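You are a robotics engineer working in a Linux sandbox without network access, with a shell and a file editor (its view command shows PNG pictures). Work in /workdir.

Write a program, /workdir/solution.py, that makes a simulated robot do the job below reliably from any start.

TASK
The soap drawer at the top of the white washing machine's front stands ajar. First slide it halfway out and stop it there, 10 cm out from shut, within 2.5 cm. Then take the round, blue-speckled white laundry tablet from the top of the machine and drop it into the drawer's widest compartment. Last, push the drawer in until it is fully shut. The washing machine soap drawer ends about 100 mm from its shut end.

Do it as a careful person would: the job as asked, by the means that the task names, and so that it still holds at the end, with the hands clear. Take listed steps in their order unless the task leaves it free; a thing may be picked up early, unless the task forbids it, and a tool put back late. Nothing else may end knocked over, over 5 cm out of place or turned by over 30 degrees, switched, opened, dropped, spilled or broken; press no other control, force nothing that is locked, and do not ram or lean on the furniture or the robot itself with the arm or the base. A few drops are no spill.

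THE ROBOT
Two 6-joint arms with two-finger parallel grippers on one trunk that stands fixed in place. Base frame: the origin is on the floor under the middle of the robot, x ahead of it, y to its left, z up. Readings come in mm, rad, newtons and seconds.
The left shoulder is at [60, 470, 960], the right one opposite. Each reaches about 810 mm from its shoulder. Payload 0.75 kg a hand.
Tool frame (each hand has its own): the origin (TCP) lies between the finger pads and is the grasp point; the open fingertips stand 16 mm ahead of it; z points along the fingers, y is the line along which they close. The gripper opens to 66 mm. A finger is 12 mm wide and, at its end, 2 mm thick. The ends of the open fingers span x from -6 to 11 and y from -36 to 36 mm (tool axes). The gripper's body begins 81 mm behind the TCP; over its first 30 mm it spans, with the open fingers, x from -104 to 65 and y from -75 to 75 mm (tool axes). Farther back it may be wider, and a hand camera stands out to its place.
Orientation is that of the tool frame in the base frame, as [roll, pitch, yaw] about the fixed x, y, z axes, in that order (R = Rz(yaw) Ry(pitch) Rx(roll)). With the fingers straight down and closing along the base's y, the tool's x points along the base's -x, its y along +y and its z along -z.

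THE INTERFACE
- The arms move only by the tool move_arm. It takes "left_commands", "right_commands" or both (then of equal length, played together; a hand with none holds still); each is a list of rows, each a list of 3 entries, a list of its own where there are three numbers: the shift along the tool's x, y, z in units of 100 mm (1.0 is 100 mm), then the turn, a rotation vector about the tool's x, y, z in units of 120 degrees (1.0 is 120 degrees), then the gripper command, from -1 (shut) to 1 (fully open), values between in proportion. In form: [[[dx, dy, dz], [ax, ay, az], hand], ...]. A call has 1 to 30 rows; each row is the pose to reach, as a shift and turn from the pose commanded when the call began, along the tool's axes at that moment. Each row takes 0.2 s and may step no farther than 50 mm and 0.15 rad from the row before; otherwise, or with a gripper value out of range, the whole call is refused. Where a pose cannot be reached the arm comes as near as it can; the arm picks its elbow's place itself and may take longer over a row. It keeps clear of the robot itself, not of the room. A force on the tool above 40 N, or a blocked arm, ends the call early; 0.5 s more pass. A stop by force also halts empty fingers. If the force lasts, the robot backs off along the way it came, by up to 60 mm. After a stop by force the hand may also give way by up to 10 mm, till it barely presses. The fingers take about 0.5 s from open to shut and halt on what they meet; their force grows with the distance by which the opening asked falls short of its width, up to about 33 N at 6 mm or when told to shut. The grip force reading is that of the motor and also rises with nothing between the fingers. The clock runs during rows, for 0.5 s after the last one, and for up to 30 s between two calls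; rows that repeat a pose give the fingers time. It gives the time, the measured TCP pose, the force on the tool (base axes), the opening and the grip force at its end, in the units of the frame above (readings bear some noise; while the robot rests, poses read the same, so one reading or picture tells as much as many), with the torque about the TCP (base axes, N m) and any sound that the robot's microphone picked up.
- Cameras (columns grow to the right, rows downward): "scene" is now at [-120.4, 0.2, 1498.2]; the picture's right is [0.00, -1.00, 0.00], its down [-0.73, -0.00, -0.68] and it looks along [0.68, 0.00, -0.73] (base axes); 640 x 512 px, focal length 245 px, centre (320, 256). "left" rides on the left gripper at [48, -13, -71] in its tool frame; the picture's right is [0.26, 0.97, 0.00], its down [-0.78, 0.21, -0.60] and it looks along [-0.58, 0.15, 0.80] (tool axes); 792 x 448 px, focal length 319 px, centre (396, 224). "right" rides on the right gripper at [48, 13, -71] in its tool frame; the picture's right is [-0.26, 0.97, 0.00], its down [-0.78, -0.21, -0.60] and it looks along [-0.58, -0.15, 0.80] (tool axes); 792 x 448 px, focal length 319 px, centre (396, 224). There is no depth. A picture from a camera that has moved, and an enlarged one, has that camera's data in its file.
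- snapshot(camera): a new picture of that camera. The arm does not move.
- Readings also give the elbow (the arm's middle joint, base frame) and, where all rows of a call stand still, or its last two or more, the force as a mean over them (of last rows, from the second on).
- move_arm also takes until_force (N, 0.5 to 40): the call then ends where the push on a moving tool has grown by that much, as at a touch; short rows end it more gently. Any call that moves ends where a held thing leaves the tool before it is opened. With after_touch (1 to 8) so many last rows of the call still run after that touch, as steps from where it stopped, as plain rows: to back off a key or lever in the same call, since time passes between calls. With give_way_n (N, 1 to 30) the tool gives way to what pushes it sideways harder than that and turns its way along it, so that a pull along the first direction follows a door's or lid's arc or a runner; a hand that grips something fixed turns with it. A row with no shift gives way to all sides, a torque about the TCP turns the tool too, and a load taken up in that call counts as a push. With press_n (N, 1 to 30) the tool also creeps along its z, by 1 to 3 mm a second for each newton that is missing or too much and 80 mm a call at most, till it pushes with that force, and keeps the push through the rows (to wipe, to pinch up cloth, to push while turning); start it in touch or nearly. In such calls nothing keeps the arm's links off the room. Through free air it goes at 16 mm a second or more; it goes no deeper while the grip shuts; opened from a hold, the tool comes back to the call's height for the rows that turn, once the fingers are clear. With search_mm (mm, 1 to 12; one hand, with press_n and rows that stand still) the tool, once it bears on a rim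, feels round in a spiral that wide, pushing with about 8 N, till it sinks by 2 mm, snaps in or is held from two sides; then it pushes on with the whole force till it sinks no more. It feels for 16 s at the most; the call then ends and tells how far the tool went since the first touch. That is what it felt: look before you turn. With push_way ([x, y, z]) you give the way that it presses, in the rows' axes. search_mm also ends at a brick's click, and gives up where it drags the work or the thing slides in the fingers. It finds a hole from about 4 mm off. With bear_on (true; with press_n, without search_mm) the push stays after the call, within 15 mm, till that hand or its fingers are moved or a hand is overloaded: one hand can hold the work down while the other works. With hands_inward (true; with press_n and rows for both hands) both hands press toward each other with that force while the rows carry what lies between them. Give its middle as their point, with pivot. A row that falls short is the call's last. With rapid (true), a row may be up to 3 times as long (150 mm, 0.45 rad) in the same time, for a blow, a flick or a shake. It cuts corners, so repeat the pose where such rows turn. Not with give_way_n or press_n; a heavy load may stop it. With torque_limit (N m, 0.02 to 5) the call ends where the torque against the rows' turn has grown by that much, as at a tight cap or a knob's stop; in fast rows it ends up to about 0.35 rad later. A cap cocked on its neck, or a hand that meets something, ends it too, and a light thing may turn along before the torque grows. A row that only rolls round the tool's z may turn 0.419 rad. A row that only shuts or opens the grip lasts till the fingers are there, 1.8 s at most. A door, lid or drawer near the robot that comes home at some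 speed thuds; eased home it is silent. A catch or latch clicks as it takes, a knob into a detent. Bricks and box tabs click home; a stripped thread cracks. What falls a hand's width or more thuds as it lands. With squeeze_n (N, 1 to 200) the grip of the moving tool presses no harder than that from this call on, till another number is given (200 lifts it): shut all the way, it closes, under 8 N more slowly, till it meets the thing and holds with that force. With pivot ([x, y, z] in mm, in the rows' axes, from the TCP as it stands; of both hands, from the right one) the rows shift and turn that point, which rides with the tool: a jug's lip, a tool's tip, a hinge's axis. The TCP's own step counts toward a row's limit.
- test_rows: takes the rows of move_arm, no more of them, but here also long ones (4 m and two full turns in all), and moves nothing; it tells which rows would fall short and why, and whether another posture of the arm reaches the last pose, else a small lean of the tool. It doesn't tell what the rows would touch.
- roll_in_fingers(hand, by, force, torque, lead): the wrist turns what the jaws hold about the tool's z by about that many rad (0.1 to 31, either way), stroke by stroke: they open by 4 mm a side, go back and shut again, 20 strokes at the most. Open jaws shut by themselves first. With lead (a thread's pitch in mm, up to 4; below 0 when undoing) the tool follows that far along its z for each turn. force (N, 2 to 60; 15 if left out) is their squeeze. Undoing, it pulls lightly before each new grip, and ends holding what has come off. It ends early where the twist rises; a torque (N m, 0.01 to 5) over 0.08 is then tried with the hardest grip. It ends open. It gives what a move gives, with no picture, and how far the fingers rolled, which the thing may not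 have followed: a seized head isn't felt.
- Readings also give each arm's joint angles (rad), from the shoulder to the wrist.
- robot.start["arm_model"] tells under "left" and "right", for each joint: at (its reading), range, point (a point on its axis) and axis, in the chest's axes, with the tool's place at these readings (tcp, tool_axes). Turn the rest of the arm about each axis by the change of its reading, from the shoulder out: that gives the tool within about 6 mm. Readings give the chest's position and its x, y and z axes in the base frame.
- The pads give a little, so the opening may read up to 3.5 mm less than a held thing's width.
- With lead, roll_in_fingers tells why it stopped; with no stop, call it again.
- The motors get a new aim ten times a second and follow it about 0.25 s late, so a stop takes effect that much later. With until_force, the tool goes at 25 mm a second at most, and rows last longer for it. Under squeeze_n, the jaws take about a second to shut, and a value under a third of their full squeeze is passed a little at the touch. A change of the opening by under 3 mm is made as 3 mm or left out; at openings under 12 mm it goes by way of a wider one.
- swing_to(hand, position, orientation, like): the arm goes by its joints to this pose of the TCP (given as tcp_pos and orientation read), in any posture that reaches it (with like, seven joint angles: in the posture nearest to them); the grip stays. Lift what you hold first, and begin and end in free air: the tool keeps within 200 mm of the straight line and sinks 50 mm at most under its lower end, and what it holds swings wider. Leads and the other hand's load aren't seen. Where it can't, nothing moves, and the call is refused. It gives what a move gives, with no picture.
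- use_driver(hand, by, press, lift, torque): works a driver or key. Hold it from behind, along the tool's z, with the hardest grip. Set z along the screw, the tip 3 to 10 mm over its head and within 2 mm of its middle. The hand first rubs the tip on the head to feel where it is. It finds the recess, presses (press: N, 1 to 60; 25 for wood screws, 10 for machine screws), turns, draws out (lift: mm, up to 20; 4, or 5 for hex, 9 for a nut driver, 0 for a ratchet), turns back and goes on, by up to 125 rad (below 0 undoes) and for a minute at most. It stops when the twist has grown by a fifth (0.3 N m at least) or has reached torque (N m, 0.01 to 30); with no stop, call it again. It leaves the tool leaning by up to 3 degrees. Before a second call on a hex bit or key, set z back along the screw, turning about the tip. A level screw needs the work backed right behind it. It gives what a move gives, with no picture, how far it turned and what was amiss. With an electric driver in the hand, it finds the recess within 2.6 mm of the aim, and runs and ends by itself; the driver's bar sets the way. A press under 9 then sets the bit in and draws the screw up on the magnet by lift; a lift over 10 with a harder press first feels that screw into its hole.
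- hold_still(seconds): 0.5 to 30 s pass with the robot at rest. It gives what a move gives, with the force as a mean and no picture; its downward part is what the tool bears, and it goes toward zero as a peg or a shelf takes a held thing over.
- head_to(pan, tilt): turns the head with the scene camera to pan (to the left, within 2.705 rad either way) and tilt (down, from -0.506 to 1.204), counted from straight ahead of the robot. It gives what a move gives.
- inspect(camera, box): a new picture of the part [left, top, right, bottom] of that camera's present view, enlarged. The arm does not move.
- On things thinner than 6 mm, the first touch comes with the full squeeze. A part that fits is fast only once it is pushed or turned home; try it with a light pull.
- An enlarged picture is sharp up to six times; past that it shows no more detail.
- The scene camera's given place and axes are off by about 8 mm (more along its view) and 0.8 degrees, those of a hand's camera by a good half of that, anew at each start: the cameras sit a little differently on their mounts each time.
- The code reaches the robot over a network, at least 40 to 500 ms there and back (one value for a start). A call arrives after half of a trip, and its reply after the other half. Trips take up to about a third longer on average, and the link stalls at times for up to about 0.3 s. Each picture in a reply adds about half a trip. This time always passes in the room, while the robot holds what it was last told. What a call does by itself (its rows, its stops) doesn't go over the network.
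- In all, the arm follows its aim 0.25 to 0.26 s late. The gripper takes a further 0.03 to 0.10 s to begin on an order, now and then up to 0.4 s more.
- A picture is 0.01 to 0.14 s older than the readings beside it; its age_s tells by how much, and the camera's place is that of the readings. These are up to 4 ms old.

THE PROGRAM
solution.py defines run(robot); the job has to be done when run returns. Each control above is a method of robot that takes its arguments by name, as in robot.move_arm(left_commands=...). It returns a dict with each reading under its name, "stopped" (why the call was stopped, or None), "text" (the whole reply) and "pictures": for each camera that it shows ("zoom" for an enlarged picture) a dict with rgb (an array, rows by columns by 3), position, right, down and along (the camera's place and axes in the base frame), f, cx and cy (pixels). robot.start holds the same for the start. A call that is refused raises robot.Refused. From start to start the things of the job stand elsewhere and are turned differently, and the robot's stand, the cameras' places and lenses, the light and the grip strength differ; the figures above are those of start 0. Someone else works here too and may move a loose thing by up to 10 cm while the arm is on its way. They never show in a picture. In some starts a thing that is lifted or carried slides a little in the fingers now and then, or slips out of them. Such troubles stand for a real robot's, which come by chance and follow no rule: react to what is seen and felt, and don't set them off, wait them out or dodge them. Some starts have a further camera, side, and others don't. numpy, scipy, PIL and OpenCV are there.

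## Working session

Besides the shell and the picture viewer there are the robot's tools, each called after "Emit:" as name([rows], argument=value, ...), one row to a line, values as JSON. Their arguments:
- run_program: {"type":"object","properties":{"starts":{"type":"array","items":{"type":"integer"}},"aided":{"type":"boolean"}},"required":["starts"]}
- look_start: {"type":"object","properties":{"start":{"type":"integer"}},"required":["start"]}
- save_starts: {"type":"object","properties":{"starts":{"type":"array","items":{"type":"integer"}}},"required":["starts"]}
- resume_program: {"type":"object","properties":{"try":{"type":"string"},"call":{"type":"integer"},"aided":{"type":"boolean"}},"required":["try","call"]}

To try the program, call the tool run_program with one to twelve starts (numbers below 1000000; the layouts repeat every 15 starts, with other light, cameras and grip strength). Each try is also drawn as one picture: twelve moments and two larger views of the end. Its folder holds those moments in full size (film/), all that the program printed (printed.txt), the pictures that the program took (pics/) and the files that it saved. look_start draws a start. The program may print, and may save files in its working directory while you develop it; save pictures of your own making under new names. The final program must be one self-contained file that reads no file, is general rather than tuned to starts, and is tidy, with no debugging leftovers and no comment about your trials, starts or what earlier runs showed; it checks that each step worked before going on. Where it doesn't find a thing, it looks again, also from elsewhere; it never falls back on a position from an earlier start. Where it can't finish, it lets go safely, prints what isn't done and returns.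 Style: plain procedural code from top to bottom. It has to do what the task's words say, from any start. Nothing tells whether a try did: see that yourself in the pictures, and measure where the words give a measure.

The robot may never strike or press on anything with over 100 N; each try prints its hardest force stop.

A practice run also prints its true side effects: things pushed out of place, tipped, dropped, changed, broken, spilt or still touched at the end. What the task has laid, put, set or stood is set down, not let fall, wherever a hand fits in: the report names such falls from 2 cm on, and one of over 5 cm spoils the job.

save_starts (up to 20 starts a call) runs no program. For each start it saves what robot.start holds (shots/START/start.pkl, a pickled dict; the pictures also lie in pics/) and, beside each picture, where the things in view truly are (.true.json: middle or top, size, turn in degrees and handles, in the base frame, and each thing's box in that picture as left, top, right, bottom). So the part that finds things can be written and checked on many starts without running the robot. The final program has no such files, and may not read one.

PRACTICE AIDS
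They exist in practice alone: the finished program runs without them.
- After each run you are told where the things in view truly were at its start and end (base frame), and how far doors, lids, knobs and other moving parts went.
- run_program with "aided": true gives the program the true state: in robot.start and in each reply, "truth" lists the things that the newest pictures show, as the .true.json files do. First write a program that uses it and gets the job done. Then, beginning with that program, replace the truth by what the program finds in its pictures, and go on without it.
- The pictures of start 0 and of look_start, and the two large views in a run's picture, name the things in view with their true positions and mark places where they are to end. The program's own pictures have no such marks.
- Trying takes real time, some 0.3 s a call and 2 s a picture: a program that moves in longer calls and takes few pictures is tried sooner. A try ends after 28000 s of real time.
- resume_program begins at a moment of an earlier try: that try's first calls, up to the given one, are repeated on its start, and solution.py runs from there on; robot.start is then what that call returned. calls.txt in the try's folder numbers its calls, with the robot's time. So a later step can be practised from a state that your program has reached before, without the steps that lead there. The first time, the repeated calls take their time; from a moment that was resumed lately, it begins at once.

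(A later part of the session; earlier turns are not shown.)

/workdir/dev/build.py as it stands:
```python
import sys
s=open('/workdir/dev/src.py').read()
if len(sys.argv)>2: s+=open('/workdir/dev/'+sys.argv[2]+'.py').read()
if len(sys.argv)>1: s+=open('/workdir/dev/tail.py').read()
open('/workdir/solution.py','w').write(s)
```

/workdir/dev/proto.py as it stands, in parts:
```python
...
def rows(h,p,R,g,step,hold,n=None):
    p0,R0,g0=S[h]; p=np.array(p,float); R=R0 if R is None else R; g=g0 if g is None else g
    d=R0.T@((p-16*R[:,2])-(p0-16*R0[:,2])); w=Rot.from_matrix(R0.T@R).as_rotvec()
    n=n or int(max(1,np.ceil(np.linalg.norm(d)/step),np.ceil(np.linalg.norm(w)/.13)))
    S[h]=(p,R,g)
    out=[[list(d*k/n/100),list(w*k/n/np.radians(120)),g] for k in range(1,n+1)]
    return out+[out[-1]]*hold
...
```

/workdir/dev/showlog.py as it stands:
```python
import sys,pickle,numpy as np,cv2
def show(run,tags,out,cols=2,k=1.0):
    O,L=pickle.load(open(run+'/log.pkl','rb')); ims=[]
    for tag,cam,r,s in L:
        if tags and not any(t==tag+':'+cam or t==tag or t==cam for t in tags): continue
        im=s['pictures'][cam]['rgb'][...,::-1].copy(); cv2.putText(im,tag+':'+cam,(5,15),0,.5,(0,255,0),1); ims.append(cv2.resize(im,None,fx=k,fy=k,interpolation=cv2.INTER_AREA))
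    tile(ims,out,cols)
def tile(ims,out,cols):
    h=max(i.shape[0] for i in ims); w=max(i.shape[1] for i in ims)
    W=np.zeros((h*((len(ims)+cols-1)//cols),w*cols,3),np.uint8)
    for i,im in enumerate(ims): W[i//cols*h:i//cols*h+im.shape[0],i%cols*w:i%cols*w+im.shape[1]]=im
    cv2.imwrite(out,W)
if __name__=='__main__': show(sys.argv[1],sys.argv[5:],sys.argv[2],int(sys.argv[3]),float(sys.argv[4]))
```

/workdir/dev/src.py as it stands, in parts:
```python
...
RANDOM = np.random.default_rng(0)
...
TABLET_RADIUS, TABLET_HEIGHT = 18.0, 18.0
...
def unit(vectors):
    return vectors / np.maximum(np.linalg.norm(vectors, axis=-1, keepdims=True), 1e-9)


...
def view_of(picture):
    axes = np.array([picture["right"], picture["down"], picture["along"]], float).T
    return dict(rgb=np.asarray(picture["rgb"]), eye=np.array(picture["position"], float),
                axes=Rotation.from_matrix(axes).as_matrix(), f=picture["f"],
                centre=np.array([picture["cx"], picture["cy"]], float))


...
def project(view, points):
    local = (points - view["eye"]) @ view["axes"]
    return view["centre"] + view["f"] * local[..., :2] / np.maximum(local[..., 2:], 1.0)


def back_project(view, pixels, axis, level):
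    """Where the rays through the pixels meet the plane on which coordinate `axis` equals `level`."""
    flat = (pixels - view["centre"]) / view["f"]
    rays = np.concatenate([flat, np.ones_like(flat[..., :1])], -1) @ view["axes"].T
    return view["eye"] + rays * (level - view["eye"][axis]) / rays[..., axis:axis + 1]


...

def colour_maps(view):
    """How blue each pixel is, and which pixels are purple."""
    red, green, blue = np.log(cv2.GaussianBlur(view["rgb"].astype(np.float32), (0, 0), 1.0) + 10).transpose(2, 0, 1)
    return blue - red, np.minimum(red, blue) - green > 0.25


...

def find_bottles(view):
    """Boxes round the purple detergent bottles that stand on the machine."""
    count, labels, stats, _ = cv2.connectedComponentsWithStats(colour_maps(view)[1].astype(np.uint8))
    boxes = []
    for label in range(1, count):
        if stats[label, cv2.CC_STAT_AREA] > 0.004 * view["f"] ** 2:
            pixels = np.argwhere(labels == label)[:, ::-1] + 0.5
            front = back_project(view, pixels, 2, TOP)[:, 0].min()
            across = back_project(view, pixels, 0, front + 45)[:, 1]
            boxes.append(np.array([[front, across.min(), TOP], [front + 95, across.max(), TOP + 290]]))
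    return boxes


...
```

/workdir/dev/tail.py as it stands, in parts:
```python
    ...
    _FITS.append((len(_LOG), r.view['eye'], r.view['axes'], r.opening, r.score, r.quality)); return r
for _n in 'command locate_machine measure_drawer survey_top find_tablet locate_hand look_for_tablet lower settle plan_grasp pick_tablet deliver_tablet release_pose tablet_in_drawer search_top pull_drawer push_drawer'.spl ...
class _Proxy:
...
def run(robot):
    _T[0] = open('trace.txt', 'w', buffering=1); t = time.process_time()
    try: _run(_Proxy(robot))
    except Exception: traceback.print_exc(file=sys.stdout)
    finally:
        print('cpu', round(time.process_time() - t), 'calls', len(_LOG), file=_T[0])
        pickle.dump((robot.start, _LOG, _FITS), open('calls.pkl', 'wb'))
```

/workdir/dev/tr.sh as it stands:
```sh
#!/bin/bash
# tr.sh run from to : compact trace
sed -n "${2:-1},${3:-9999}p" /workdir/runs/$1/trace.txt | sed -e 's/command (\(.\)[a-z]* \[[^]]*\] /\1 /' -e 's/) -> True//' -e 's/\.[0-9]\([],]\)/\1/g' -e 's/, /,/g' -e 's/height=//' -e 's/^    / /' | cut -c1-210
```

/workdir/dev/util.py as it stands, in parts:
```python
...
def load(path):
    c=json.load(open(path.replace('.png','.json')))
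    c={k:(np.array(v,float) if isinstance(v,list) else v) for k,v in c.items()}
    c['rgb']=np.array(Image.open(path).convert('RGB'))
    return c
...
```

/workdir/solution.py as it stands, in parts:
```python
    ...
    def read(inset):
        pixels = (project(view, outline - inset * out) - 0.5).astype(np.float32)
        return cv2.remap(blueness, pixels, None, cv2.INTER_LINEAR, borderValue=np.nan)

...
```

View /tmp/a.png

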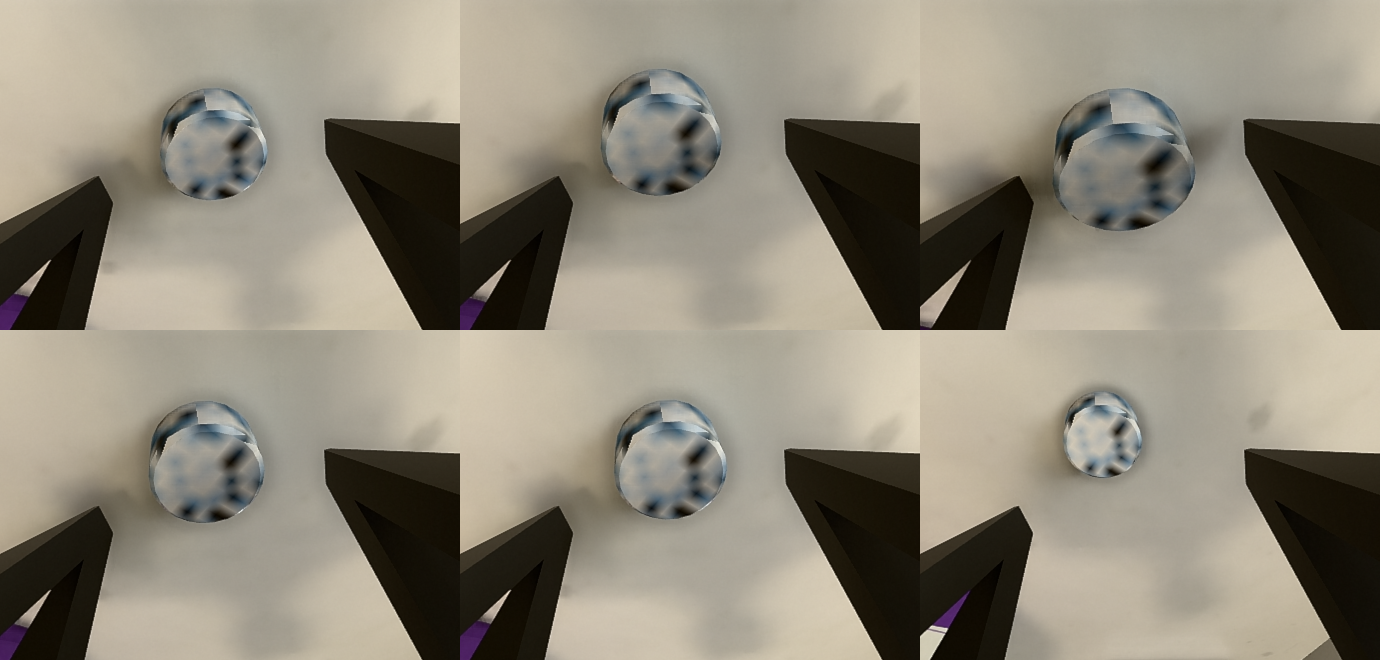

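```bash
cd /workdir && cat > dev/replay.py <<'E'
"""replay.py run... : re-run a run's own solution.py on its logged replies, to save find_tablet's arguments (tabs.pkl)."""
import sys,pickle,os,tempfile
for run in sys.argv[1:]:
    run=os.path.abspath(run)
    start,L,_=pickle.load(open(run+'/calls.pkl','rb')); src=open(run+'/solution.py').read().split('# ======== debug tail')[0]
    G={}; exec(src,G); T=[]; f=G['find_tablet']
    class R:
        Refused=KeyError; i=0
        def __getattr__(s,n):
            def g(**k):
                assert L[s.i][0]==n,(s.i,n,L[s.i][0]); s.i+=1; return L[s.i-1][2]
            return g
    r=R(); r.start=start
    def ft(*a):
        o=f(*a); T.append((r.i,a,vars(o).copy()|dict(centre=o.centre.copy()))); return o
    G['find_tablet']=ft
    try: G['run'](r)
    except (AssertionError,IndexError) as e: print('diverged',e)
    pickle.dump(T,open(run+'/tabs.pkl','wb')); print(run,len(T),r.i,len(L))
E
python - <<'E'
t=open('/workdir/dev/tail.py').read()
t=t.replace("for _n in 'command","""_TABS = []
_ft = find_tablet
def find_tablet(*a):
    o = _ft(*a); _TABS.append((len(_LOG), a, vars(o).copy() | dict(centre=o.centre.copy()))); return o
for _n in 'command""").replace("        pickle.dump((robot","        pickle.dump(_TABS, open('tabs.pkl', 'wb'))\n        pickle.dump((robot")
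open('/workdir/dev/tail.py','w').write(t)
E
(OMP_NUM_THREADS=1 python dev/replay.py runs/008_start{0,9,13} runs/011_start{1,3,4} &  OMP_NUM_THREADS=1 python dev/replay.py runs/011_start{5,6,8}; wait); dev/tr.sh 011_start6 | grep -v '^ ' | cut -c1-130 | sed -n '12,60p'
```

```text
Not done: drop the tablet into it, shut it (the tablet could not be carried to the drawer).
/workdir/runs/011_start5 58 249 249
Done.
/workdir/runs/011_start6 26 167 167
Done.
/workdir/runs/011_start8 6 89 89
Not done: drop the tablet into it, shut it (no hand can get at the tablet).
/workdir/runs/008_start0 7 68 68
Done.
/workdir/runs/008_start9 13 95 95
Done.
/workdir/runs/008_start13 16 100 100
Done.
/workdir/runs/011_start1 6 91 91
Done.
/workdir/runs/011_start3 6 93 93
Done.
/workdir/runs/011_start4 6 91 91
find_tablet  -> {centre=[90,-344,859] 9.00 score=0.75 sure=True}
[29] survey_top () -> ({centre=[90,-344,859] 9.00 score=0.75 sure=True} (..))
[29] plan_grasp ([90,-344,859] (..)) -> (right lean10)
find_tablet  -> {centre=[98,-342,860] 9.00 score=0.77 sure=True}
[32] look_for_tablet (right [90,-344,859]) -> {centre=[98,-342,859] 9.00 score=0.77 sure=True} tip=[79,-355,944] off=[-1,-1,3] w=6
[34] settle (right [95,-345,887] (2.50 2.50 5) tip=[94,-345,887] off=[-2,-1,1] w=66.0
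find_tablet  -> {centre=[96,-341,859] 9.00 score=0.77 sure=True}
[35] look_for_tablet (right [90,-344,859]) -> {centre=[96,-341,859] 9.00 score=0.77 sure=True} tip=[94,-345,886] off=[-2,-1,1] w=6
[39] lower (right [96,-340,855] tip=[97,-340,855] off=[2,0,8] w=66.0
find_tablet  -> {centre=[102,-339,849] 18.00 score=0.60 sure=True}
[40] look_for_tablet (right [90,-344,859]) -> {centre=[102,-339,868] 18.00 score=0.60 sure=True} tip=[97,-340,873] off=[2,0,8] w=6
find_tablet  -> {centre=[95,-339,874] 18.00 score=0.72 sure=True}
[42] look_for_tablet (right [90,-344,859]) -> {centre=[95,-339,868] 18.00 score=0.72 sure=True} tip=[91,-342,892] off=[-2,-0,-13] 
[44] settle (right [91,-343,896] (2.50 2.50 5) tip=[90,-342,895] off=[-3,0,-18] w=66.0
find_tablet  -> {centre=[100,-341,864] 18.00 score=0.73 sure=True}
[45] look_for_tablet (right [90,-344,859]) -> {centre=[100,-341,868] 18.00 score=0.73 sure=True} tip=[90,-342,900] off=[-3,0,-18] 
[53] lower (right [101,-341,864] tip=[100,-341,866] off=[-0,2,12] w=65.5
find_tablet  -> {centre=[112,-336,849] 9.00 score=0.74 sure=True}
[54] look_for_tablet (right [90,-344,859]) -> {centre=[112,-336,859] 9.00 score=0.74 sure=True} tip=[100,-341,875] off=[-0,2,12] w
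find_tablet  -> {centre=[106,-341,866] 18.00 score=0.74 sure=True}
[56] look_for_tablet (right [90,-344,859]) -> {centre=[106,-341,868] 18.00 score=0.74 sure=True} tip=[98,-342,905] off=[-3,1,-8] w
[58] settle (right [103,-345,896] (2.50 2.50 5) tip=[102,-346,892] off=[-1,2,-0] w=66.0
find_tablet  -> {centre=[98,-329,870] 18.00 score=0.70 sure=True}
[59] look_for_tablet (right [90,-344,859]) -> {centre=[98,-329,868] 18.00 score=0.70 sure=True} tip=[102,-346,890] off=[-1,2,-0] w
[60] settle (right [95,-333,896] (2.50 2.50 5) tip=[93,-335,893] off=[-1,-1,-9] w=66.0
[60] pick_tablet (right lean10) -> False tip=[93,-335,893] off=[-1,-1,-9] w=66.0
[64] measure_drawer () -> 102.14
find_tablet  -> {centre=[89,-344,858] 9.00 score=0.73 sure=True}
find_tablet  -> {centre=[90,-344,859] 9.00 score=0.76 sure=True}
[66] survey_top () -> ({centre=[90,-344,859] 9.00 score=0.76 sure=True} (..))
[66] plan_grasp ([90,-344,859] (..)) -> (right lean10)
find_tablet  -> {centre=[105,-340,873] 18.00 score=0.72 sure=True}
[69] look_for_tablet (right [90,-344,859]) -> {centre=[105,-340,868] 18.00 score=0.72 sure=True} tip=[79,-355,939] off=[-0,-1,1] w
[71] settle (right [101,-344,896] (2.50 2.50 5) tip=[101,-344,897] off=[-1,-0,3] w=66.0
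find_tablet  -> {centre=[99,-341,872] 18.00 score=0.74 sure=True}
[72] look_for_tablet (right [90,-344,859]) -> {centre=[99,-341,868] 18.00 score=0.74 sure=True} tip=[101,-344,893] off=[-1,-0,3] w
[77] lower (right [100,-341,864] tip=[101,-340,866] off=[6,2,9] w=66.0
find_tablet  -> {centre=[112,-336,849] 9.00 score=0.75 sure=True}
[78] look_for_tablet (right [90,-344,859]) -> {centre=[112,-336,859] 9.00 score=0.75 sure=True} tip=[101,-340,875] off=[6,2,9] w=6
find_tablet  -> {centre=[101,-332,867] 9.00 score=0.66 sure=True}
[80] look_for_tablet (right [90,-344,859]) -> {centre=[101,-332,859] 9.00 score=0.66 sure=True} tip=[91,-345,881] off=[-4,-2,-21] 
[82] settle (right [97,-335,887] (2.50 2.50 5) tip=[97,-336,890] off=[-1,-2,3] w=66.0
find_tablet  -> {centre=[100,-341,867] 18.00 score=0.71 sure=True}
[83] look_for_tablet (right [90,-344,859]) -> {centre=[100,-341,868] 18.00 score=0.71 sure=True} tip=[97,-336,890] off=[-1,-2,3] w
[87] lower (right [100,-340,864] tip=[100,-338,866] off=[1,8,11] w=65.5
find_tablet  -> {centre=[113,-337,850] 9.00 score=0.73 sure=True}
[88] look_for_tablet (right [90,-344,859]) -> {centre=[113,-337,859] 9.00 score=0.73 sure=True} tip=[100,-338,875] off=[1,8,11] w=
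find_tablet  -> {centre=[99,-330,867] 18.00 score=0.69 sure=True}
[90] look_for_tablet (right [90,-344,859]) -> {centre=[99,-330,868] 18.00 score=0.69 sure=True} tip=[94,-345,896] off=[-4,1,-16] w
```

```bash
cd /workdir && cat > dev/tab2.py <<'E'
import sys; sys.path.insert(0,'/workdir/dev')
from src import *
import src, pickle, glob, time
from showlog import tile

def tablet_outline(view, centres, axes):
    sight, axes = unit(centres - view["eye"])[:, None], axes[..., None, :]
    side = unit(np.cross(sight, view["axes"][:, 1]))
    angles = np.linspace(0, 2 * np.pi, 40, endpoint=False)[:, None]
    out = np.cos(angles) * side + np.sin(angles) * np.cross(sight, side)
    along = (out * axes).sum(-1, keepdims=True)
    outline = (centres[:, None] + (TABLET_RADIUS - 2) * unit(out - along * axes) + 1.8 * out
               + (TABLET_HEIGHT / 2 - 2) * np.clip(5 * along, -1, 1) * axes)
    return outline, out

def tablet_scores(view, colours, centres, axes, gap):
    outline, out = tablet_outline(view, centres, axes)
    pixels = project(view, outline) - 0.5
    normals = project(view, outline + out) - 0.5 - pixels
    ring, inside, outside, beyond = (cv2.remap(colours, (pixels + offset * normals).astype(np.float32), None, cv2.INTER_LINEAR, borderValue=[np.nan] * 3) for offset in (-5, -gap, gap, 3 * gap))
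    blue = lambda c: c[..., 2] - c[..., 0]
    bluer = np.nan_to_num(np.tanh((blue(inside) - blue(outside)) / 0.08)).mean(1)
    sharp = np.nan_to_num(np.tanh(np.linalg.norm(inside - outside, axis=2) / C) - np.tanh(np.linalg.norm(beyond - outside, axis=2) / C)).mean(1)
    ring = blue(ring)
    speckle = np.nan_to_num(np.abs(2 * ring - np.roll(ring, 2, 1) - np.roll(ring, -2, 1))).mean(1)
    return bluer, sharp, speckle
C=0.2
def find_tablet(view, covered, low, high, level, slack):
    blueness, purple = colour_maps(view)
    colours = np.log(cv2.GaussianBlur(view["rgb"].astype(np.float32), (0, 0), 0.8) + 10)
    too_colourful = purple | (blueness > np.median(blueness) + 1.15)
    colours[covered | (cv2.dilate(too_colourful.astype(np.uint8), np.ones((5, 5))) > 0)] = np.nan
    places = np.array(list(itertools.product(np.arange(low[0], high[0], 4.0), np.arange(low[1], high[1], 4.0), [level + TABLET_HEIGHT / 2])))
    bluer, sharp, speckle = tablet_scores(view, colours, places, Z, 5)
    sight = places[(bluer * np.minimum(speckle, 0.05)).argmax()] - view["eye"]
    sight /= sight[2]
    fits = []
    for axis in (Z, X, Y, unit(X + Y), unit(X - Y)):
        flat = axis is Z
        height = TABLET_HEIGHT / 2 if flat else TABLET_RADIUS
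        centre = view["eye"] + sight * (level + height - view["eye"][2])
        for size in np.geomspace(1, 0.06, 12):
            noise = size * RANDOM.normal(size=(300, 6))
            centres = centre + noise[:, :3] * [2.5, 2.5, 0] + noise[:, 2:3] * slack * sight
            axes = unit(axis + noise[:, 3:] * ([0.05, 0.05, 0] if flat else [0.2, 0.2, 0.02]))
            bluer, sharp, speckle = tablet_scores(view, colours, centres, axes, 0.5 + 2 * size)
            scores = sharp + W * bluer - 0.01 * ((centres[:, 2] - level - height) / slack) ** 2
            scores -= 4 * (1 - axes[:, 2]) if flat else 0.1
            best = np.argsort(-scores)[:12]
            centre, axis = centres[best].mean(0), unit(axes[best].mean(0))
        b=best[0]
        fits.append(SimpleNamespace(centre=centre, height=height, axis=axis, score=scores[b], bluer=bluer[b], sharp=sharp[b], speckle=speckle[b]))
    return max(fits, key=lambda fit: fit.score), fits
W=0.3
def crop(view,fit,old,txt,S=150):
    p=project(view,fit.centre); r=view['f']*30/np.linalg.norm(fit.centre-view['eye']); k=S/2/r
    M=np.array([[k,0,S/2-k*(p[0]-.5)],[0,k,S/2-k*(p[1]-.5)]]); im=cv2.warpAffine(view['rgb'][...,::-1].copy(),M,(S,S))
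    for f,c in ((old,(0,0,255)),(fit,(0,255,0))):
        if f is None: continue
        for q in project(view,tablet_outline(view,f.centre[None],f.axis)[0][0]): cv2.circle(im,tuple(((q-p)*k+S/2).round().astype(int).tolist()),1,c,-1)
    cv2.putText(im,txt,(2,11),0,.38,(0,0,0),2); cv2.putText(im,txt,(2,11),0,.38,(255,255,255),1); return im
def cases(pat='runs/*/tabs.pkl'):
    for f in sorted(glob.glob(pat)):
        for i,a,o in pickle.load(open(f,'rb')): yield f.split('/')[1].replace('_start',':'),i,a,SimpleNamespace(**o)
if __name__=='__main__':
    ims=[]
    for name,i,a,o in cases('runs/011_start[56]/tabs.pkl'):
        if a[5]==1 and i>40: continue
        fit,fits=find_tablet(*a)
        ims.append(crop(a[0],fit,o,f'{i} h{fit.height:.0f} {fit.sharp:.2f} {fit.bluer:.2f} {fit.score-max(f.score for f in fits[1:]):.2f}'))
    tile(ims,'/tmp/a.png',10)
E
time python dev/tab2.py
```

```text
real	0m13.818s
user	0m13.952s
sys	0m0.335s
```

View /tmp/a.png

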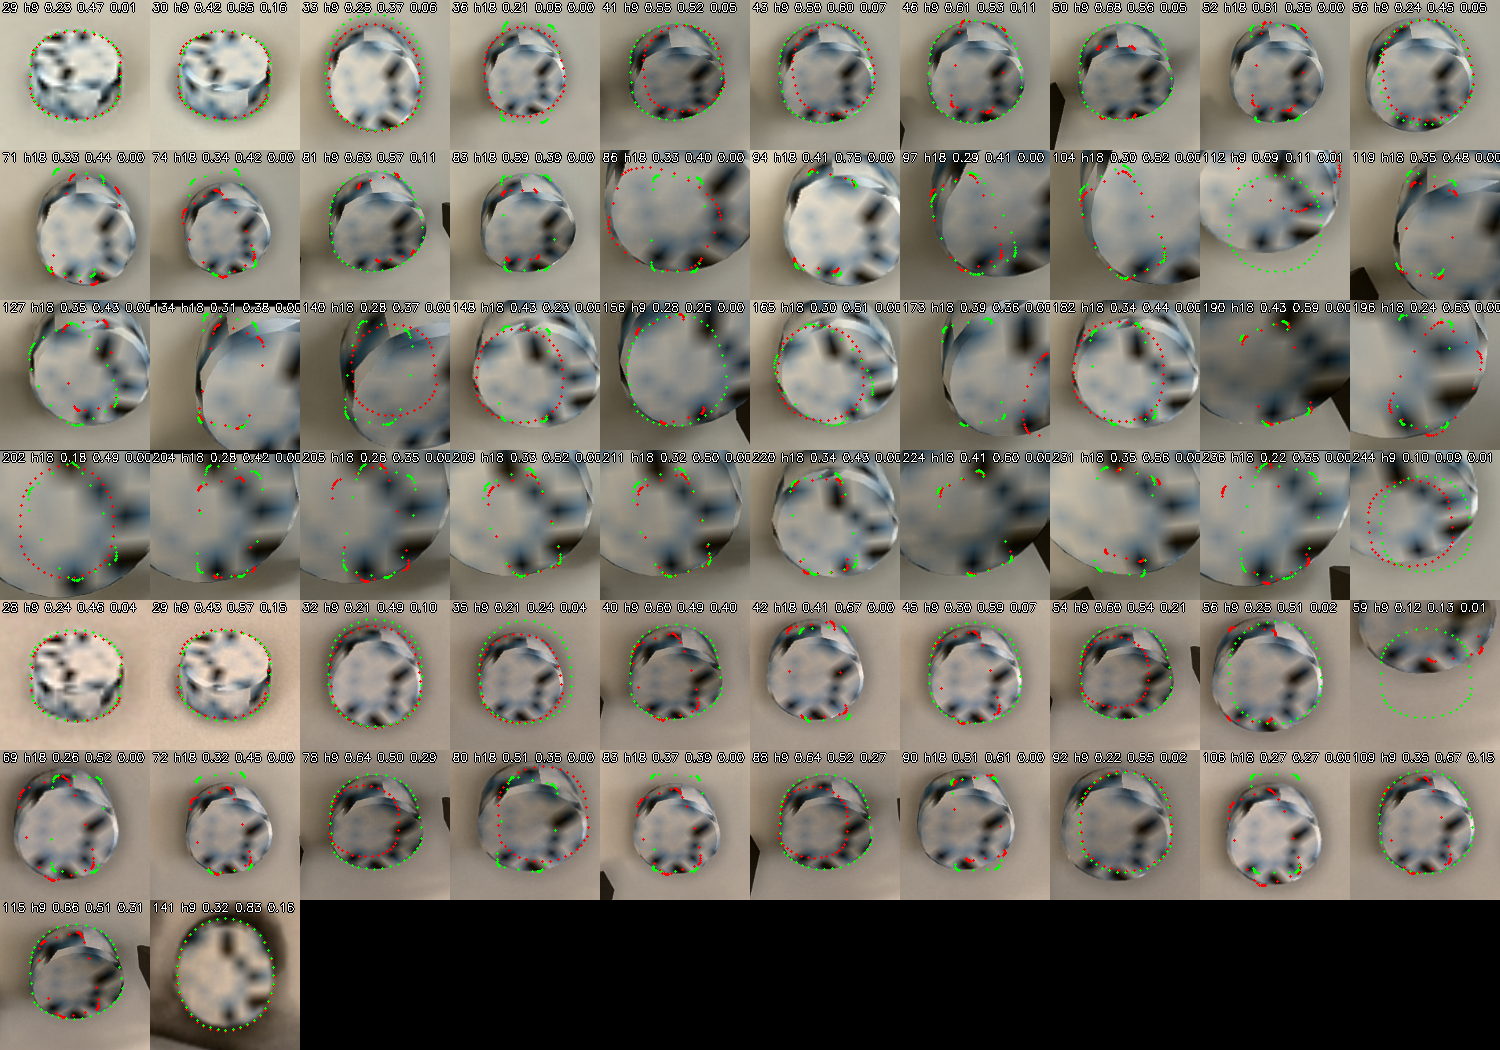

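```bash
cd /workdir && python - <<'E'
s=open('dev/src.py').read()
def between(a,b,new):
    global s
    i=s.index(a); j=s.index(b,i); s=s[:i]+new+s[j:]
between('def colour_maps(view):','def find_bottles(view):','''def log_colours(view):
    return np.log(cv2.GaussianBlur(view["rgb"].astype(np.float32), (0, 0), 0.9) + 10)


def is_purple(colours):
    return np.minimum(colours[..., 0], colours[..., 2]) - colours[..., 1] > 0.25


def blueness(colours):
    return colours[..., 2] - colours[..., 0]


def colours_at(colours, pixels):
    return cv2.remap(colours, (pixels - 0.5).astype(np.float32), None, cv2.INTER_LINEAR, borderValue=[np.nan] * 3)


def circle_round(axes):
    """Directions at right angles to each of the axes."""
    side = unit(np.cross(axes, [3, 1, -1]))[..., None, :]
    angles = np.linspace(0, 2 * np.pi, 32, endpoint=False)[:, None]
    return np.cos(angles) * side + np.sin(angles) * np.cross(axes[..., None, :], side)


def blue_speckles(view, colours, centres):
    """For each supposed tablet: how much bluer it is than its surroundings, and how speckled."""
    out = circle_round(unit(centres - view["eye"]))
    ring, around = (blueness(colours_at(colours, project(view, centres[:, None] + (TABLET_RADIUS + gap) * out)))
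                    for gap in (-5.5, 6))
    speckles = np.abs(2 * ring - np.roll(ring, 2, 1) - np.roll(ring, -2, 1))
    return np.nan_to_num(np.tanh((ring - around) / 0.08)).mean(1), np.nan_to_num(speckles).mean(1)


def tablet_outline(view, centre, axis):
    """Evenly spaced pixels on the outline of a tablet, counted from its centre, and their outward normals."""
    rims = [circle_round(axis) * (TABLET_RADIUS - inset) + side * axis * (TABLET_HEIGHT / 2 - 2 + inset)
            for inset in (0, 2) for side in (-1, 1)]
    hull = cv2.convexHull((project(view, centre + np.vstack(rims)) - project(view, centre)).astype(np.float32))[:, 0]
    lengths = np.cumsum(np.linalg.norm(hull - np.roll(hull, 1, 0), axis=1))
    pixels = np.transpose([np.interp(np.arange(48) / 48, lengths / lengths[-1], part, period=1) for part in hull.T])
    return pixels, unit(np.roll(pixels, -1, 0) - np.roll(pixels, 1, 0))[:, ::-1] * [1, -1]


def fit_tablet(view, colours, pixel, axis, level, slack):
    """Move a tablet about near a pixel until its outline lies on a sharp edge with plain ground outside."""
    height = TABLET_HEIGHT / 2 if axis[2] else TABLET_RADIUS
    centre = back_project(view, pixel, 2, level + height)
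    for spread, gap, count in ((1, 1.4, 4000), (0.25, 0.9, 600), (0.08, 0.6, 300)):
        outline, normals = tablet_outline(view, centre, axis)
        depth = (centre - view["eye"]) @ view["axes"][:, 2]
        noise = spread * RANDOM.uniform(-1, 1, (count, 3))
        rays = centre - view["eye"] + 8 * noise[:, :2] @ view["axes"][:, :2].T
        heights = centre[2] + 2.5 * slack * noise[:, 2:]
        centres = view["eye"] + rays * (heights - view["eye"][2]) / rays[:, 2:]
        sizes = depth / ((centres - view["eye"]) @ view["axes"][:, 2])
        pixels = project(view, centres)[:, None] + sizes[:, None, None] * outline
        inside, outside, beyond = (colours_at(colours, pixels + k * normals * gap * view["f"] / depth)
                                   for k in (-1, 1, 3))
        edge, unrest = (np.tanh(np.linalg.norm(other - outside, axis=2) / 0.2) for other in (inside, beyond))
        scores = np.nan_to_num(edge - unrest + 0.3 * np.tanh(blueness(inside - outside) / 0.08)).mean(1)
        centre = centres[np.argsort(-scores)[:3]].mean(0) if spread < 1 else centres[scores.argmax()]
    return SimpleNamespace(centre=centre, height=height, axis=axis, score=scores.max())


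def find_tablet(view, covered, low, high, level, slack):
    """The best place for the tablet within an area of a surface whose level is known to within `slack`."""
    colours = log_colours(view)
    too_colourful = is_purple(colours) | (blueness(colours) > np.median(blueness(colours)) + 1.15)
    colours[covered | (cv2.dilate(too_colourful.astype(np.uint8), np.ones((5, 5))) > 0)] = np.nan
    places = np.array(list(itertools.product(np.arange(low[0], high[0], 4.0), np.arange(low[1], high[1], 4.0),
                                             [level + TABLET_HEIGHT / 2])))
    bluer, speckle = blue_speckles(view, colours, places)
    pixel = project(view, places[(bluer * np.minimum(speckle, 0.05)).argmax()])
    on_edge = [np.array([np.cos(angle), np.sin(angle), 0]) for angle in np.radians(range(0, 180, 20))]
    fit = max((fit_tablet(view, colours, pixel, axis, level, slack) for axis in [Z, *on_edge]),
              key=lambda fit: fit.score + 0.1 * fit.axis[2])
    (fit.bluer,), (fit.speckle,) = blue_speckles(view, colours, fit.centre[None])
    fit.sure = fit.score > 0.3 and fit.bluer > 0.25 and fit.speckle > 0.06
    return fit


''')
s=s.replace("colour_maps(view)[1].astype","is_purple(log_colours(view)).astype")
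open('dev/src.py','w').write(s)
E
cat > dev/tab2.py <<'E'
import sys; sys.path.insert(0,'/workdir/dev')
from src import *
import src, pickle, glob, time
from showlog import tile
def crop(view,fit,txt,S=130):
    p=project(view,fit.centre); r=view['f']*30/((fit.centre-view['eye'])@view['axes'][:,2]); k=S/2/r
    M=np.array([[k,0,S/2-k*(p[0]-.5)],[0,k,S/2-k*(p[1]-.5)]]); im=cv2.warpAffine(view['rgb'][...,::-1].copy(),M,(S,S))
    for q in tablet_outline(view,fit.centre,fit.axis)[0]: cv2.circle(im,tuple((q*k+S/2).round().astype(int).tolist()),1,(0,255,0) if fit.sure else (0,0,255),-1)
    for j,t in enumerate(txt):
        cv2.putText(im,t,(2,11+j*(S-14)),0,.38,(0,0,0),3); cv2.putText(im,t,(2,11+j*(S-14)),0,.38,(255,255,255),1)
    return im
def cases(pat='runs/*/tabs.pkl'):
    for f in sorted(glob.glob(pat)):
        for i,a,o in pickle.load(open(f,'rb')): yield f.split('/')[1].replace('_start',':'),i,a,SimpleNamespace(**o)
def label(name,i,a,fit): return [f'{name[2:]}/{i} h{fit.height:.0f} {fit.centre[2]-a[4]-fit.height:+.0f}',f'{fit.score:.2f} {fit.bluer:.2f} {fit.speckle:.2f}']
if __name__=='__main__':
    ims=[]
    for name,i,a,o in cases(sys.argv[1]):
        if name=='011:5' and i>84 or name in('011:5','011:6') and a[5]==1 and i>40: continue
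        fit=find_tablet(*a); ims.append(crop(a[0],fit,label(name,i,a,fit)))
    tile(ims,'/tmp/a.png',12)
E
time python dev/tab2.py 'runs/*/tabs.pkl'
```

```text
real	0m21.566s
user	0m22.476s
sys	0m1.251s
```

View /tmp/a.png

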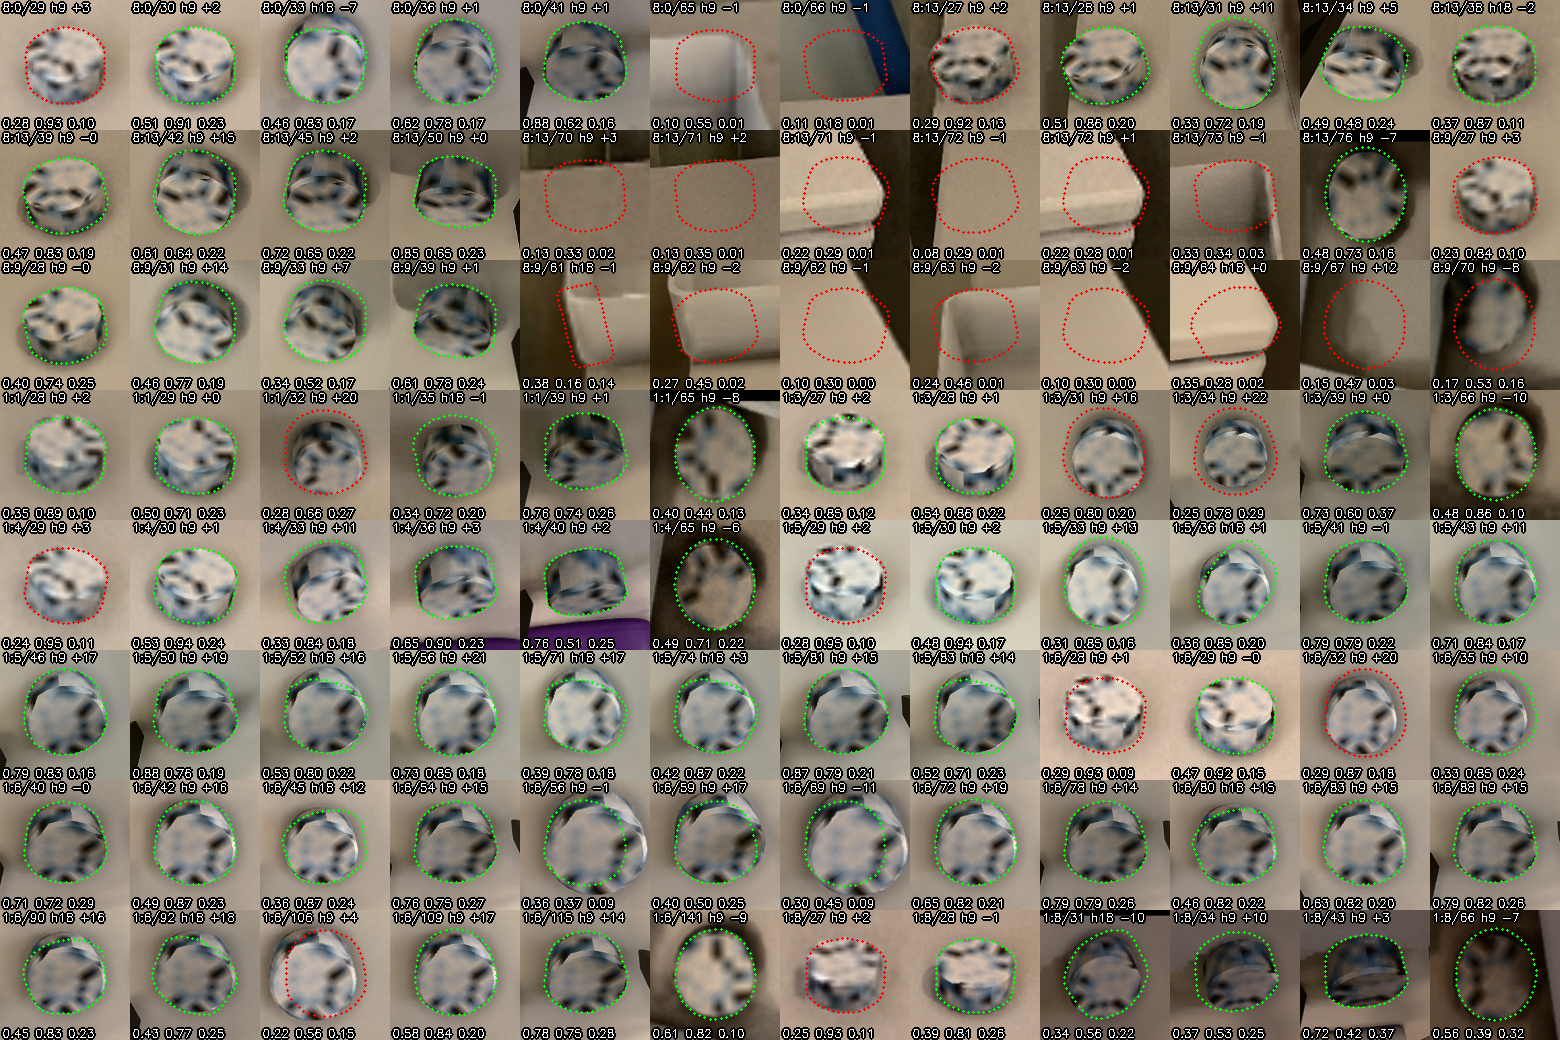

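```bash
cd /workdir && cat > dev/tab3.py <<'E'
from tab2 import *
import os
def labelled():
    out=[]
    for f in sorted(glob.glob('runs/*/tabs.pkl')):
        L=pickle.load(open(f.replace('tabs','calls'),'rb'))[1]; rows=[]
        for name,i,a,o in cases(f):
            if a[5]!=7 or name=='011:5' and i>84: continue
            pic=list(L[i-1][2]['pictures'].values())[0]; dz=a[0]['eye'][2]-pic['position'][2]
            fit=find_tablet(*a); rows.append((name,i,a,dz,fit))
        good=[r[4].centre[2]-r[3] for r in rows if r[4].score>.6 and r[4].height==9]
        if not good: continue
        for name,i,a,dz,fit in rows:
            z=np.median(good)+dz
            if abs(z-859)<24: out.append((name,i,a,z))
    return out
def variant(wu,wb,lum,gaps,C,keep):
    def fit_tablet(view, colours, pixel, axis, level, slack):
        height = TABLET_HEIGHT / 2 if axis[2] else TABLET_RADIUS
        centres = back_project(view, pixel, 2, level + height)[None]
        for spread, gap, count in zip((1,.2,.07), gaps, (4000,1500,500)):
            centre=centres[0]
            outline, normals = tablet_outline(view, centre, axis)
            depth = (centre - view["eye"]) @ view["axes"][:, 2]
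            noise = spread * RANDOM.uniform(-1, 1, (count, 3)); centres=np.resize(centres,(count,3))
            rays = centres - view["eye"] + 7 * noise[:, :2] @ view["axes"][:, :2].T
            heights = centres[:,2:] + 3 * slack * noise[:, 2:]
            centres = view["eye"] + rays * (heights - view["eye"][2]) / rays[:, 2:]
            sizes = depth / ((centres - view["eye"]) @ view["axes"][:, 2])
            pixels = project(view, centres)[:, None] + sizes[:, None, None] * outline
            inside, outside, beyond = (colours_at(colours, pixels + k * normals * gap * view["f"] / depth) for k in (-1, 1, 3))
            d0,d1=inside-outside,beyond-outside
            n=lambda d,l: np.sqrt((2*blueness(d))**2+(l*d[...,1])**2)
            scores = np.nan_to_num(np.tanh(n(d0,1.7)/C) - wu*np.tanh(n(d1,lum)/C) + wb * np.tanh(blueness(d0) / 0.08)).mean(1)
            centres = centres[np.argsort(-scores)[:keep]]
        return SimpleNamespace(centre=centres[0], height=height, axis=axis, score=scores.max())
    return fit_tablet
if __name__=='__main__':
    if not os.path.exists('/tmp/lab.pkl'): pickle.dump(labelled(),open('/tmp/lab.pkl','wb'))
    lab=pickle.load(open('/tmp/lab.pkl','rb')); print(len(lab))
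    P=[(wu,wb,lum,gaps,C,10) for wu,wb,lum in ((1,.3,1.7),(1,.3,.5),(.5,.3,1.7),(.5,.3,.7),(1,.7,.7),(.5,.7,1.),(1,.3,0),(0,0,0)) for gaps in ((1.2,.7,.5),(.8,.5,.4)) for C in (.25,)]
    for p in P[int(sys.argv[1])::2]:
        src.fit_tablet=variant(*p); F=[src.find_tablet(*a) for _,_,a,_ in lab]
        e=np.array([f.centre[2]-l[3] for f,l in zip(F,lab)]); s=np.array([f.score for f in F])
        print(p,'med %.1f p75 %.1f p90 %.1f max %.1f bias %.1f'%(*np.percentile(abs(e),[50,75,90,100]),np.median(e)),'standing',sum(f.height>9 for f in F),'score min %.2f med %.2f'%(s.min(),np.median(s)),flush=True)
E
export OMP_NUM_THREADS=1 OPENBLAS_NUM_THREADS=1; python dev/tab3.py 99; (python dev/tab3.py 0 & python dev/tab3.py 1; wait) | sort
```

```text
50
(0, 0, 0, (0.8, 0.5, 0.4), 0.25, 10) med 1.2 p75 5.9 p90 19.8 max 27.6 bias -1.0 standing 0 score min 0.60 med 0.81
(0, 0, 0, (1.2, 0.7, 0.5), 0.25, 10) med 2.6 p75 15.8 p90 20.5 max 29.1 bias -2.0 standing 1 score min 0.67 med 0.83
(0.5, 0.3, 0.7, (0.8, 0.5, 0.4), 0.25, 10) med 0.6 p75 1.4 p90 3.0 max 22.5 bias 0.5 standing 0 score min 0.59 med 0.88
(0.5, 0.3, 0.7, (1.2, 0.7, 0.5), 0.25, 10) med 0.8 p75 1.4 p90 3.1 max 4.6 bias 0.6 standing 0 score min 0.65 med 0.95
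(0.5, 0.3, 1.7, (0.8, 0.5, 0.4), 0.25, 10) med 0.8 p75 1.4 p90 3.2 max 4.6 bias 0.7 standing 0 score min 0.54 med 0.83
(0.5, 0.3, 1.7, (1.2, 0.7, 0.5), 0.25, 10) med 0.7 p75 1.3 p90 2.8 max 4.5 bias 0.6 standing 0 score min 0.60 med 0.89
(0.5, 0.7, 1.0, (0.8, 0.5, 0.4), 0.25, 10) med 0.7 p75 1.3 p90 2.7 max 4.2 bias 0.6 standing 0 score min 0.77 med 1.09
(0.5, 0.7, 1.0, (1.2, 0.7, 0.5), 0.25, 10) med 0.8 p75 1.1 p90 2.6 max 4.5 bias 0.5 standing 0 score min 0.85 med 1.17
(1, 0.3, 0, (0.8, 0.5, 0.4), 0.25, 10) med 1.0 p75 1.9 p90 3.7 max 5.4 bias 0.9 standing 0 score min 0.55 med 0.83
(1, 0.3, 0, (1.2, 0.7, 0.5), 0.25, 10) med 1.0 p75 1.8 p90 3.8 max 5.2 bias 1.0 standing 0 score min 0.63 med 0.92
(1, 0.3, 0.5, (0.8, 0.5, 0.4), 0.25, 10) med 1.0 p75 1.9 p90 3.5 max 5.4 bias 1.0 standing 0 score min 0.51 med 0.80
(1, 0.3, 0.5, (1.2, 0.7, 0.5), 0.25, 10) med 1.0 p75 1.7 p90 3.7 max 5.2 bias 1.0 standing 0 score min 0.58 med 0.88
(1, 0.3, 1.7, (0.8, 0.5, 0.4), 0.25, 10) med 1.0 p75 1.8 p90 3.4 max 5.8 bias 1.0 standing 0 score min 0.35 med 0.69
(1, 0.3, 1.7, (1.2, 0.7, 0.5), 0.25, 10) med 0.9 p75 1.5 p90 3.2 max 5.3 bias 0.9 standing 0 score min 0.42 med 0.73
(1, 0.7, 0.7, (0.8, 0.5, 0.4), 0.25, 10) med 0.8 p75 1.5 p90 3.4 max 5.1 bias 0.7 standing 0 score min 0.67 med 1.01
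(1, 0.7, 0.7, (1.2, 0.7, 0.5), 0.25, 10) med 0.9 p75 1.7 p90 3.6 max 5.1 bias 0.8 standing 0 score min 0.75 med 1.09
50
50
```

```bash
cd /workdir && python - <<'E'
s=open('dev/src.py').read()
def between(a,b,new):
    global s
    i=s.index(a); j=s.index(b,i); s=s[:i]+new+s[j:]
between('def fit_tablet(','def find_tablet(','''def fit_tablet(view, colours, pixel, axis, level, slack):
    """Move a tablet about near a pixel until its outline lies on a sharp edge with plain ground outside."""
    height = TABLET_HEIGHT / 2 if axis[2] else TABLET_RADIUS
    centres = back_project(view, pixel, 2, level + height)[None]
    for spread, gap, count in ((1, 1.2, 4000), (0.2, 0.7, 1500), (0.07, 0.5, 500)):
        outline, normals = tablet_outline(view, centres[0], axis)
        depth = (centres[0] - view["eye"]) @ view["axes"][:, 2]
        rays, noise = np.resize(centres, (count, 3)) - view["eye"], spread * RANDOM.uniform(-1, 1, (count, 3))
        drops = rays[:, 2:] + 3 * slack * noise[:, 2:]
        rays += 7 * noise[:, :2] @ view["axes"][:, :2].T
        rays *= drops / rays[:, 2:]
        sizes = depth / (rays @ view["axes"][:, 2])
        pixels = project(view, view["eye"] + rays)[:, None] + sizes[:, None, None] * outline
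        inside, outside, beyond = (colours_at(colours, pixels + k * normals * gap * view["f"] / depth)
                                   for k in (-1, 1, 3))
        edge, unrest = (np.tanh(np.hypot(blueness(step), 0.8 * step[..., 1]) / 0.125)
                        for step in (inside - outside, beyond - outside))
        scores = np.nan_to_num(edge - unrest / 2 + np.tanh(blueness(inside - outside) / 0.08) / 2).mean(1)
        centres = view["eye"] + rays[np.argsort(-scores)[:10]]
    return SimpleNamespace(centre=centres[0], height=height, axis=axis, score=scores.max())


''')
s=s.replace("fit.score > 0.3 and fit.bluer","fit.score > 0.55 and fit.bluer")
open('dev/src.py','w').write(s)
E
time python dev/tab2.py 'runs/*/tabs.pkl'
```

```text
real	0m19.545s
user	0m20.535s
sys	0m1.176s
```

View /tmp/a.png

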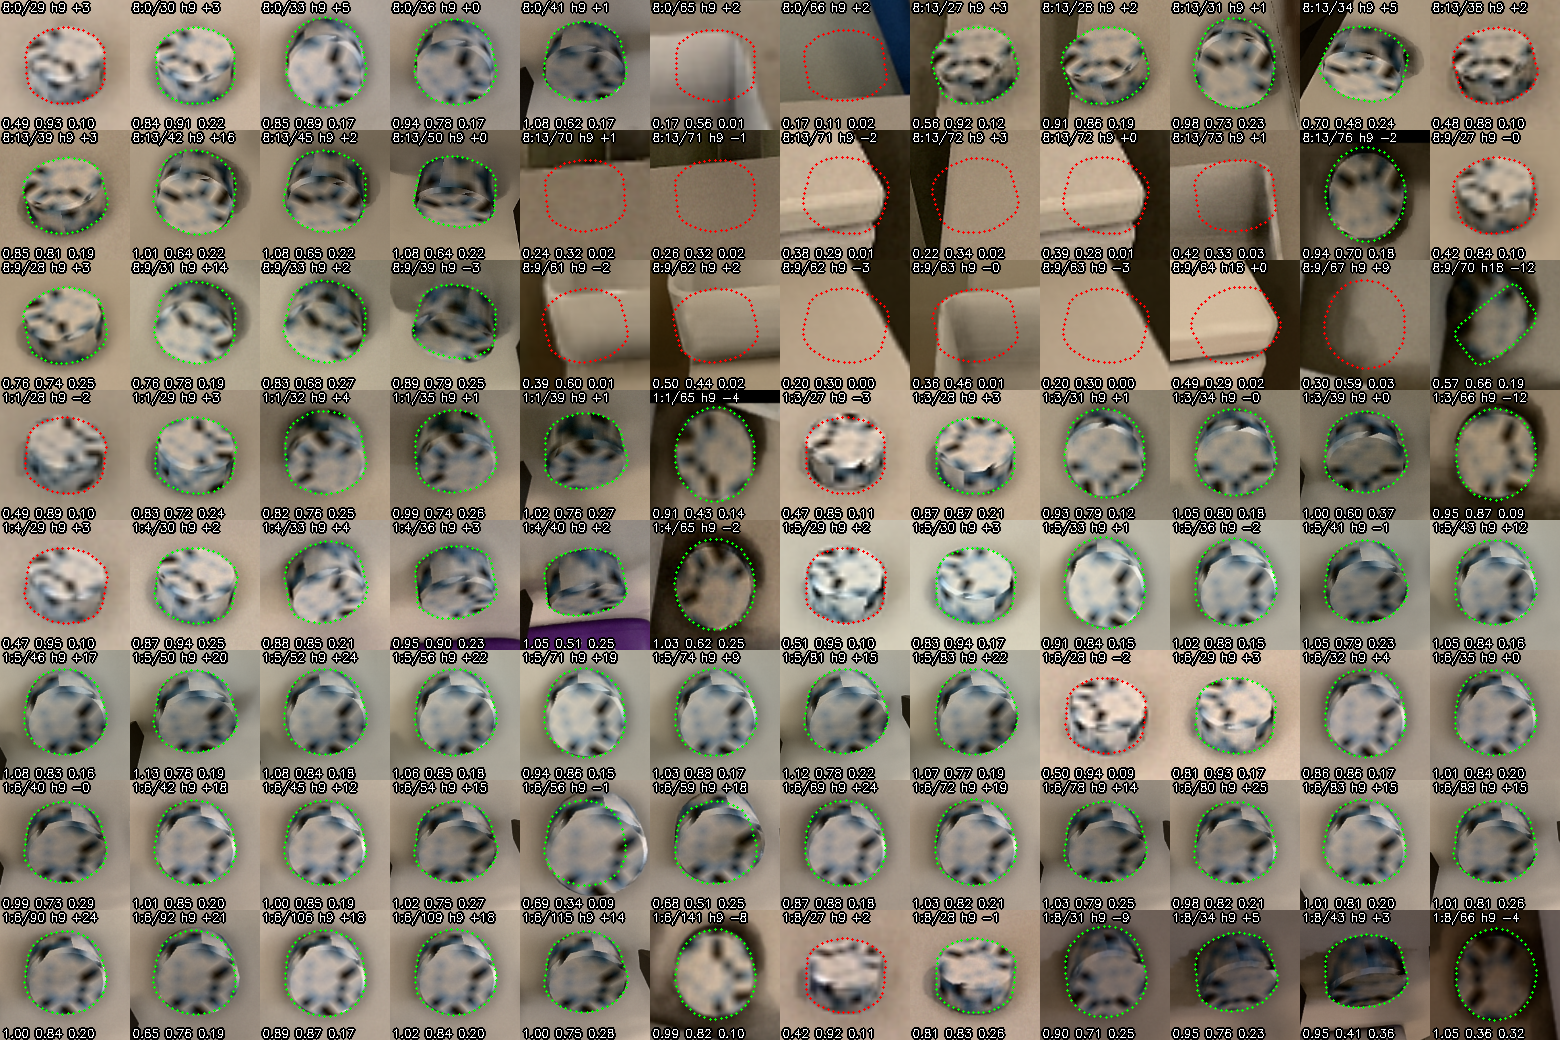

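```bash
cd /workdir
cat > dev/fr.py <<'E'
import sys,glob,pickle,numpy as np
from scipy.spatial.transform import Rotation
rows=[]
for f in sorted(glob.glob(sys.argv[1]+'/calls.pkl')):
    s,L,_=pickle.load(open(f,'rb'))
    for i,(n,k,r) in enumerate(L):
        if n!='move_arm': continue
        h='left' if 'left_commands' in k else 'right'
        R=Rotation.from_euler('xyz',r[h+'_orientation']).as_matrix(); w=np.array(r[h+'_tcp_pos'])-200*R[:,2]
        d=np.linalg.norm(w-[60,470 if h=='left' else -470,960])
        rows.append((d,np.linalg.norm(r[h+'_ft_force'])))
        if r['stopped']: print(f.split('/')[1],i+1,h,'d=%.0f'%d,r['stopped'][:110],r[h+'_ft_force'])
a=np.array(rows)
for lo in range(480,600,15):
    m=(a[:,0]>=lo)&(a[:,0]<lo+15)
    if m.any(): print(lo,m.sum(),np.percentile(a[m,1],[50,90,100]).round(0))
E
python dev/fr.py 'runs/0[01][18]_*'
```

```text
011_start5 105 right d=555 stopped in row 2 (right hand): the force on the tool passed its limit at 45 N (the readings are from after the [-24.1, -10.4, -0.9]
011_start5 133 right d=565 stopped in row 1 (right hand): the force on the tool passed its limit at 40 N (the readings are from after the [11.0, 6.3, 4.4]
480 80 [ 8. 22. 31.]
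495 68 [18. 25. 39.]
510 44 [ 9. 24. 25.]
525 21 [23. 28. 33.]
540 21 [25. 32. 33.]
555 101 [13. 33. 39.]
570 218 [22. 32. 34.]
```

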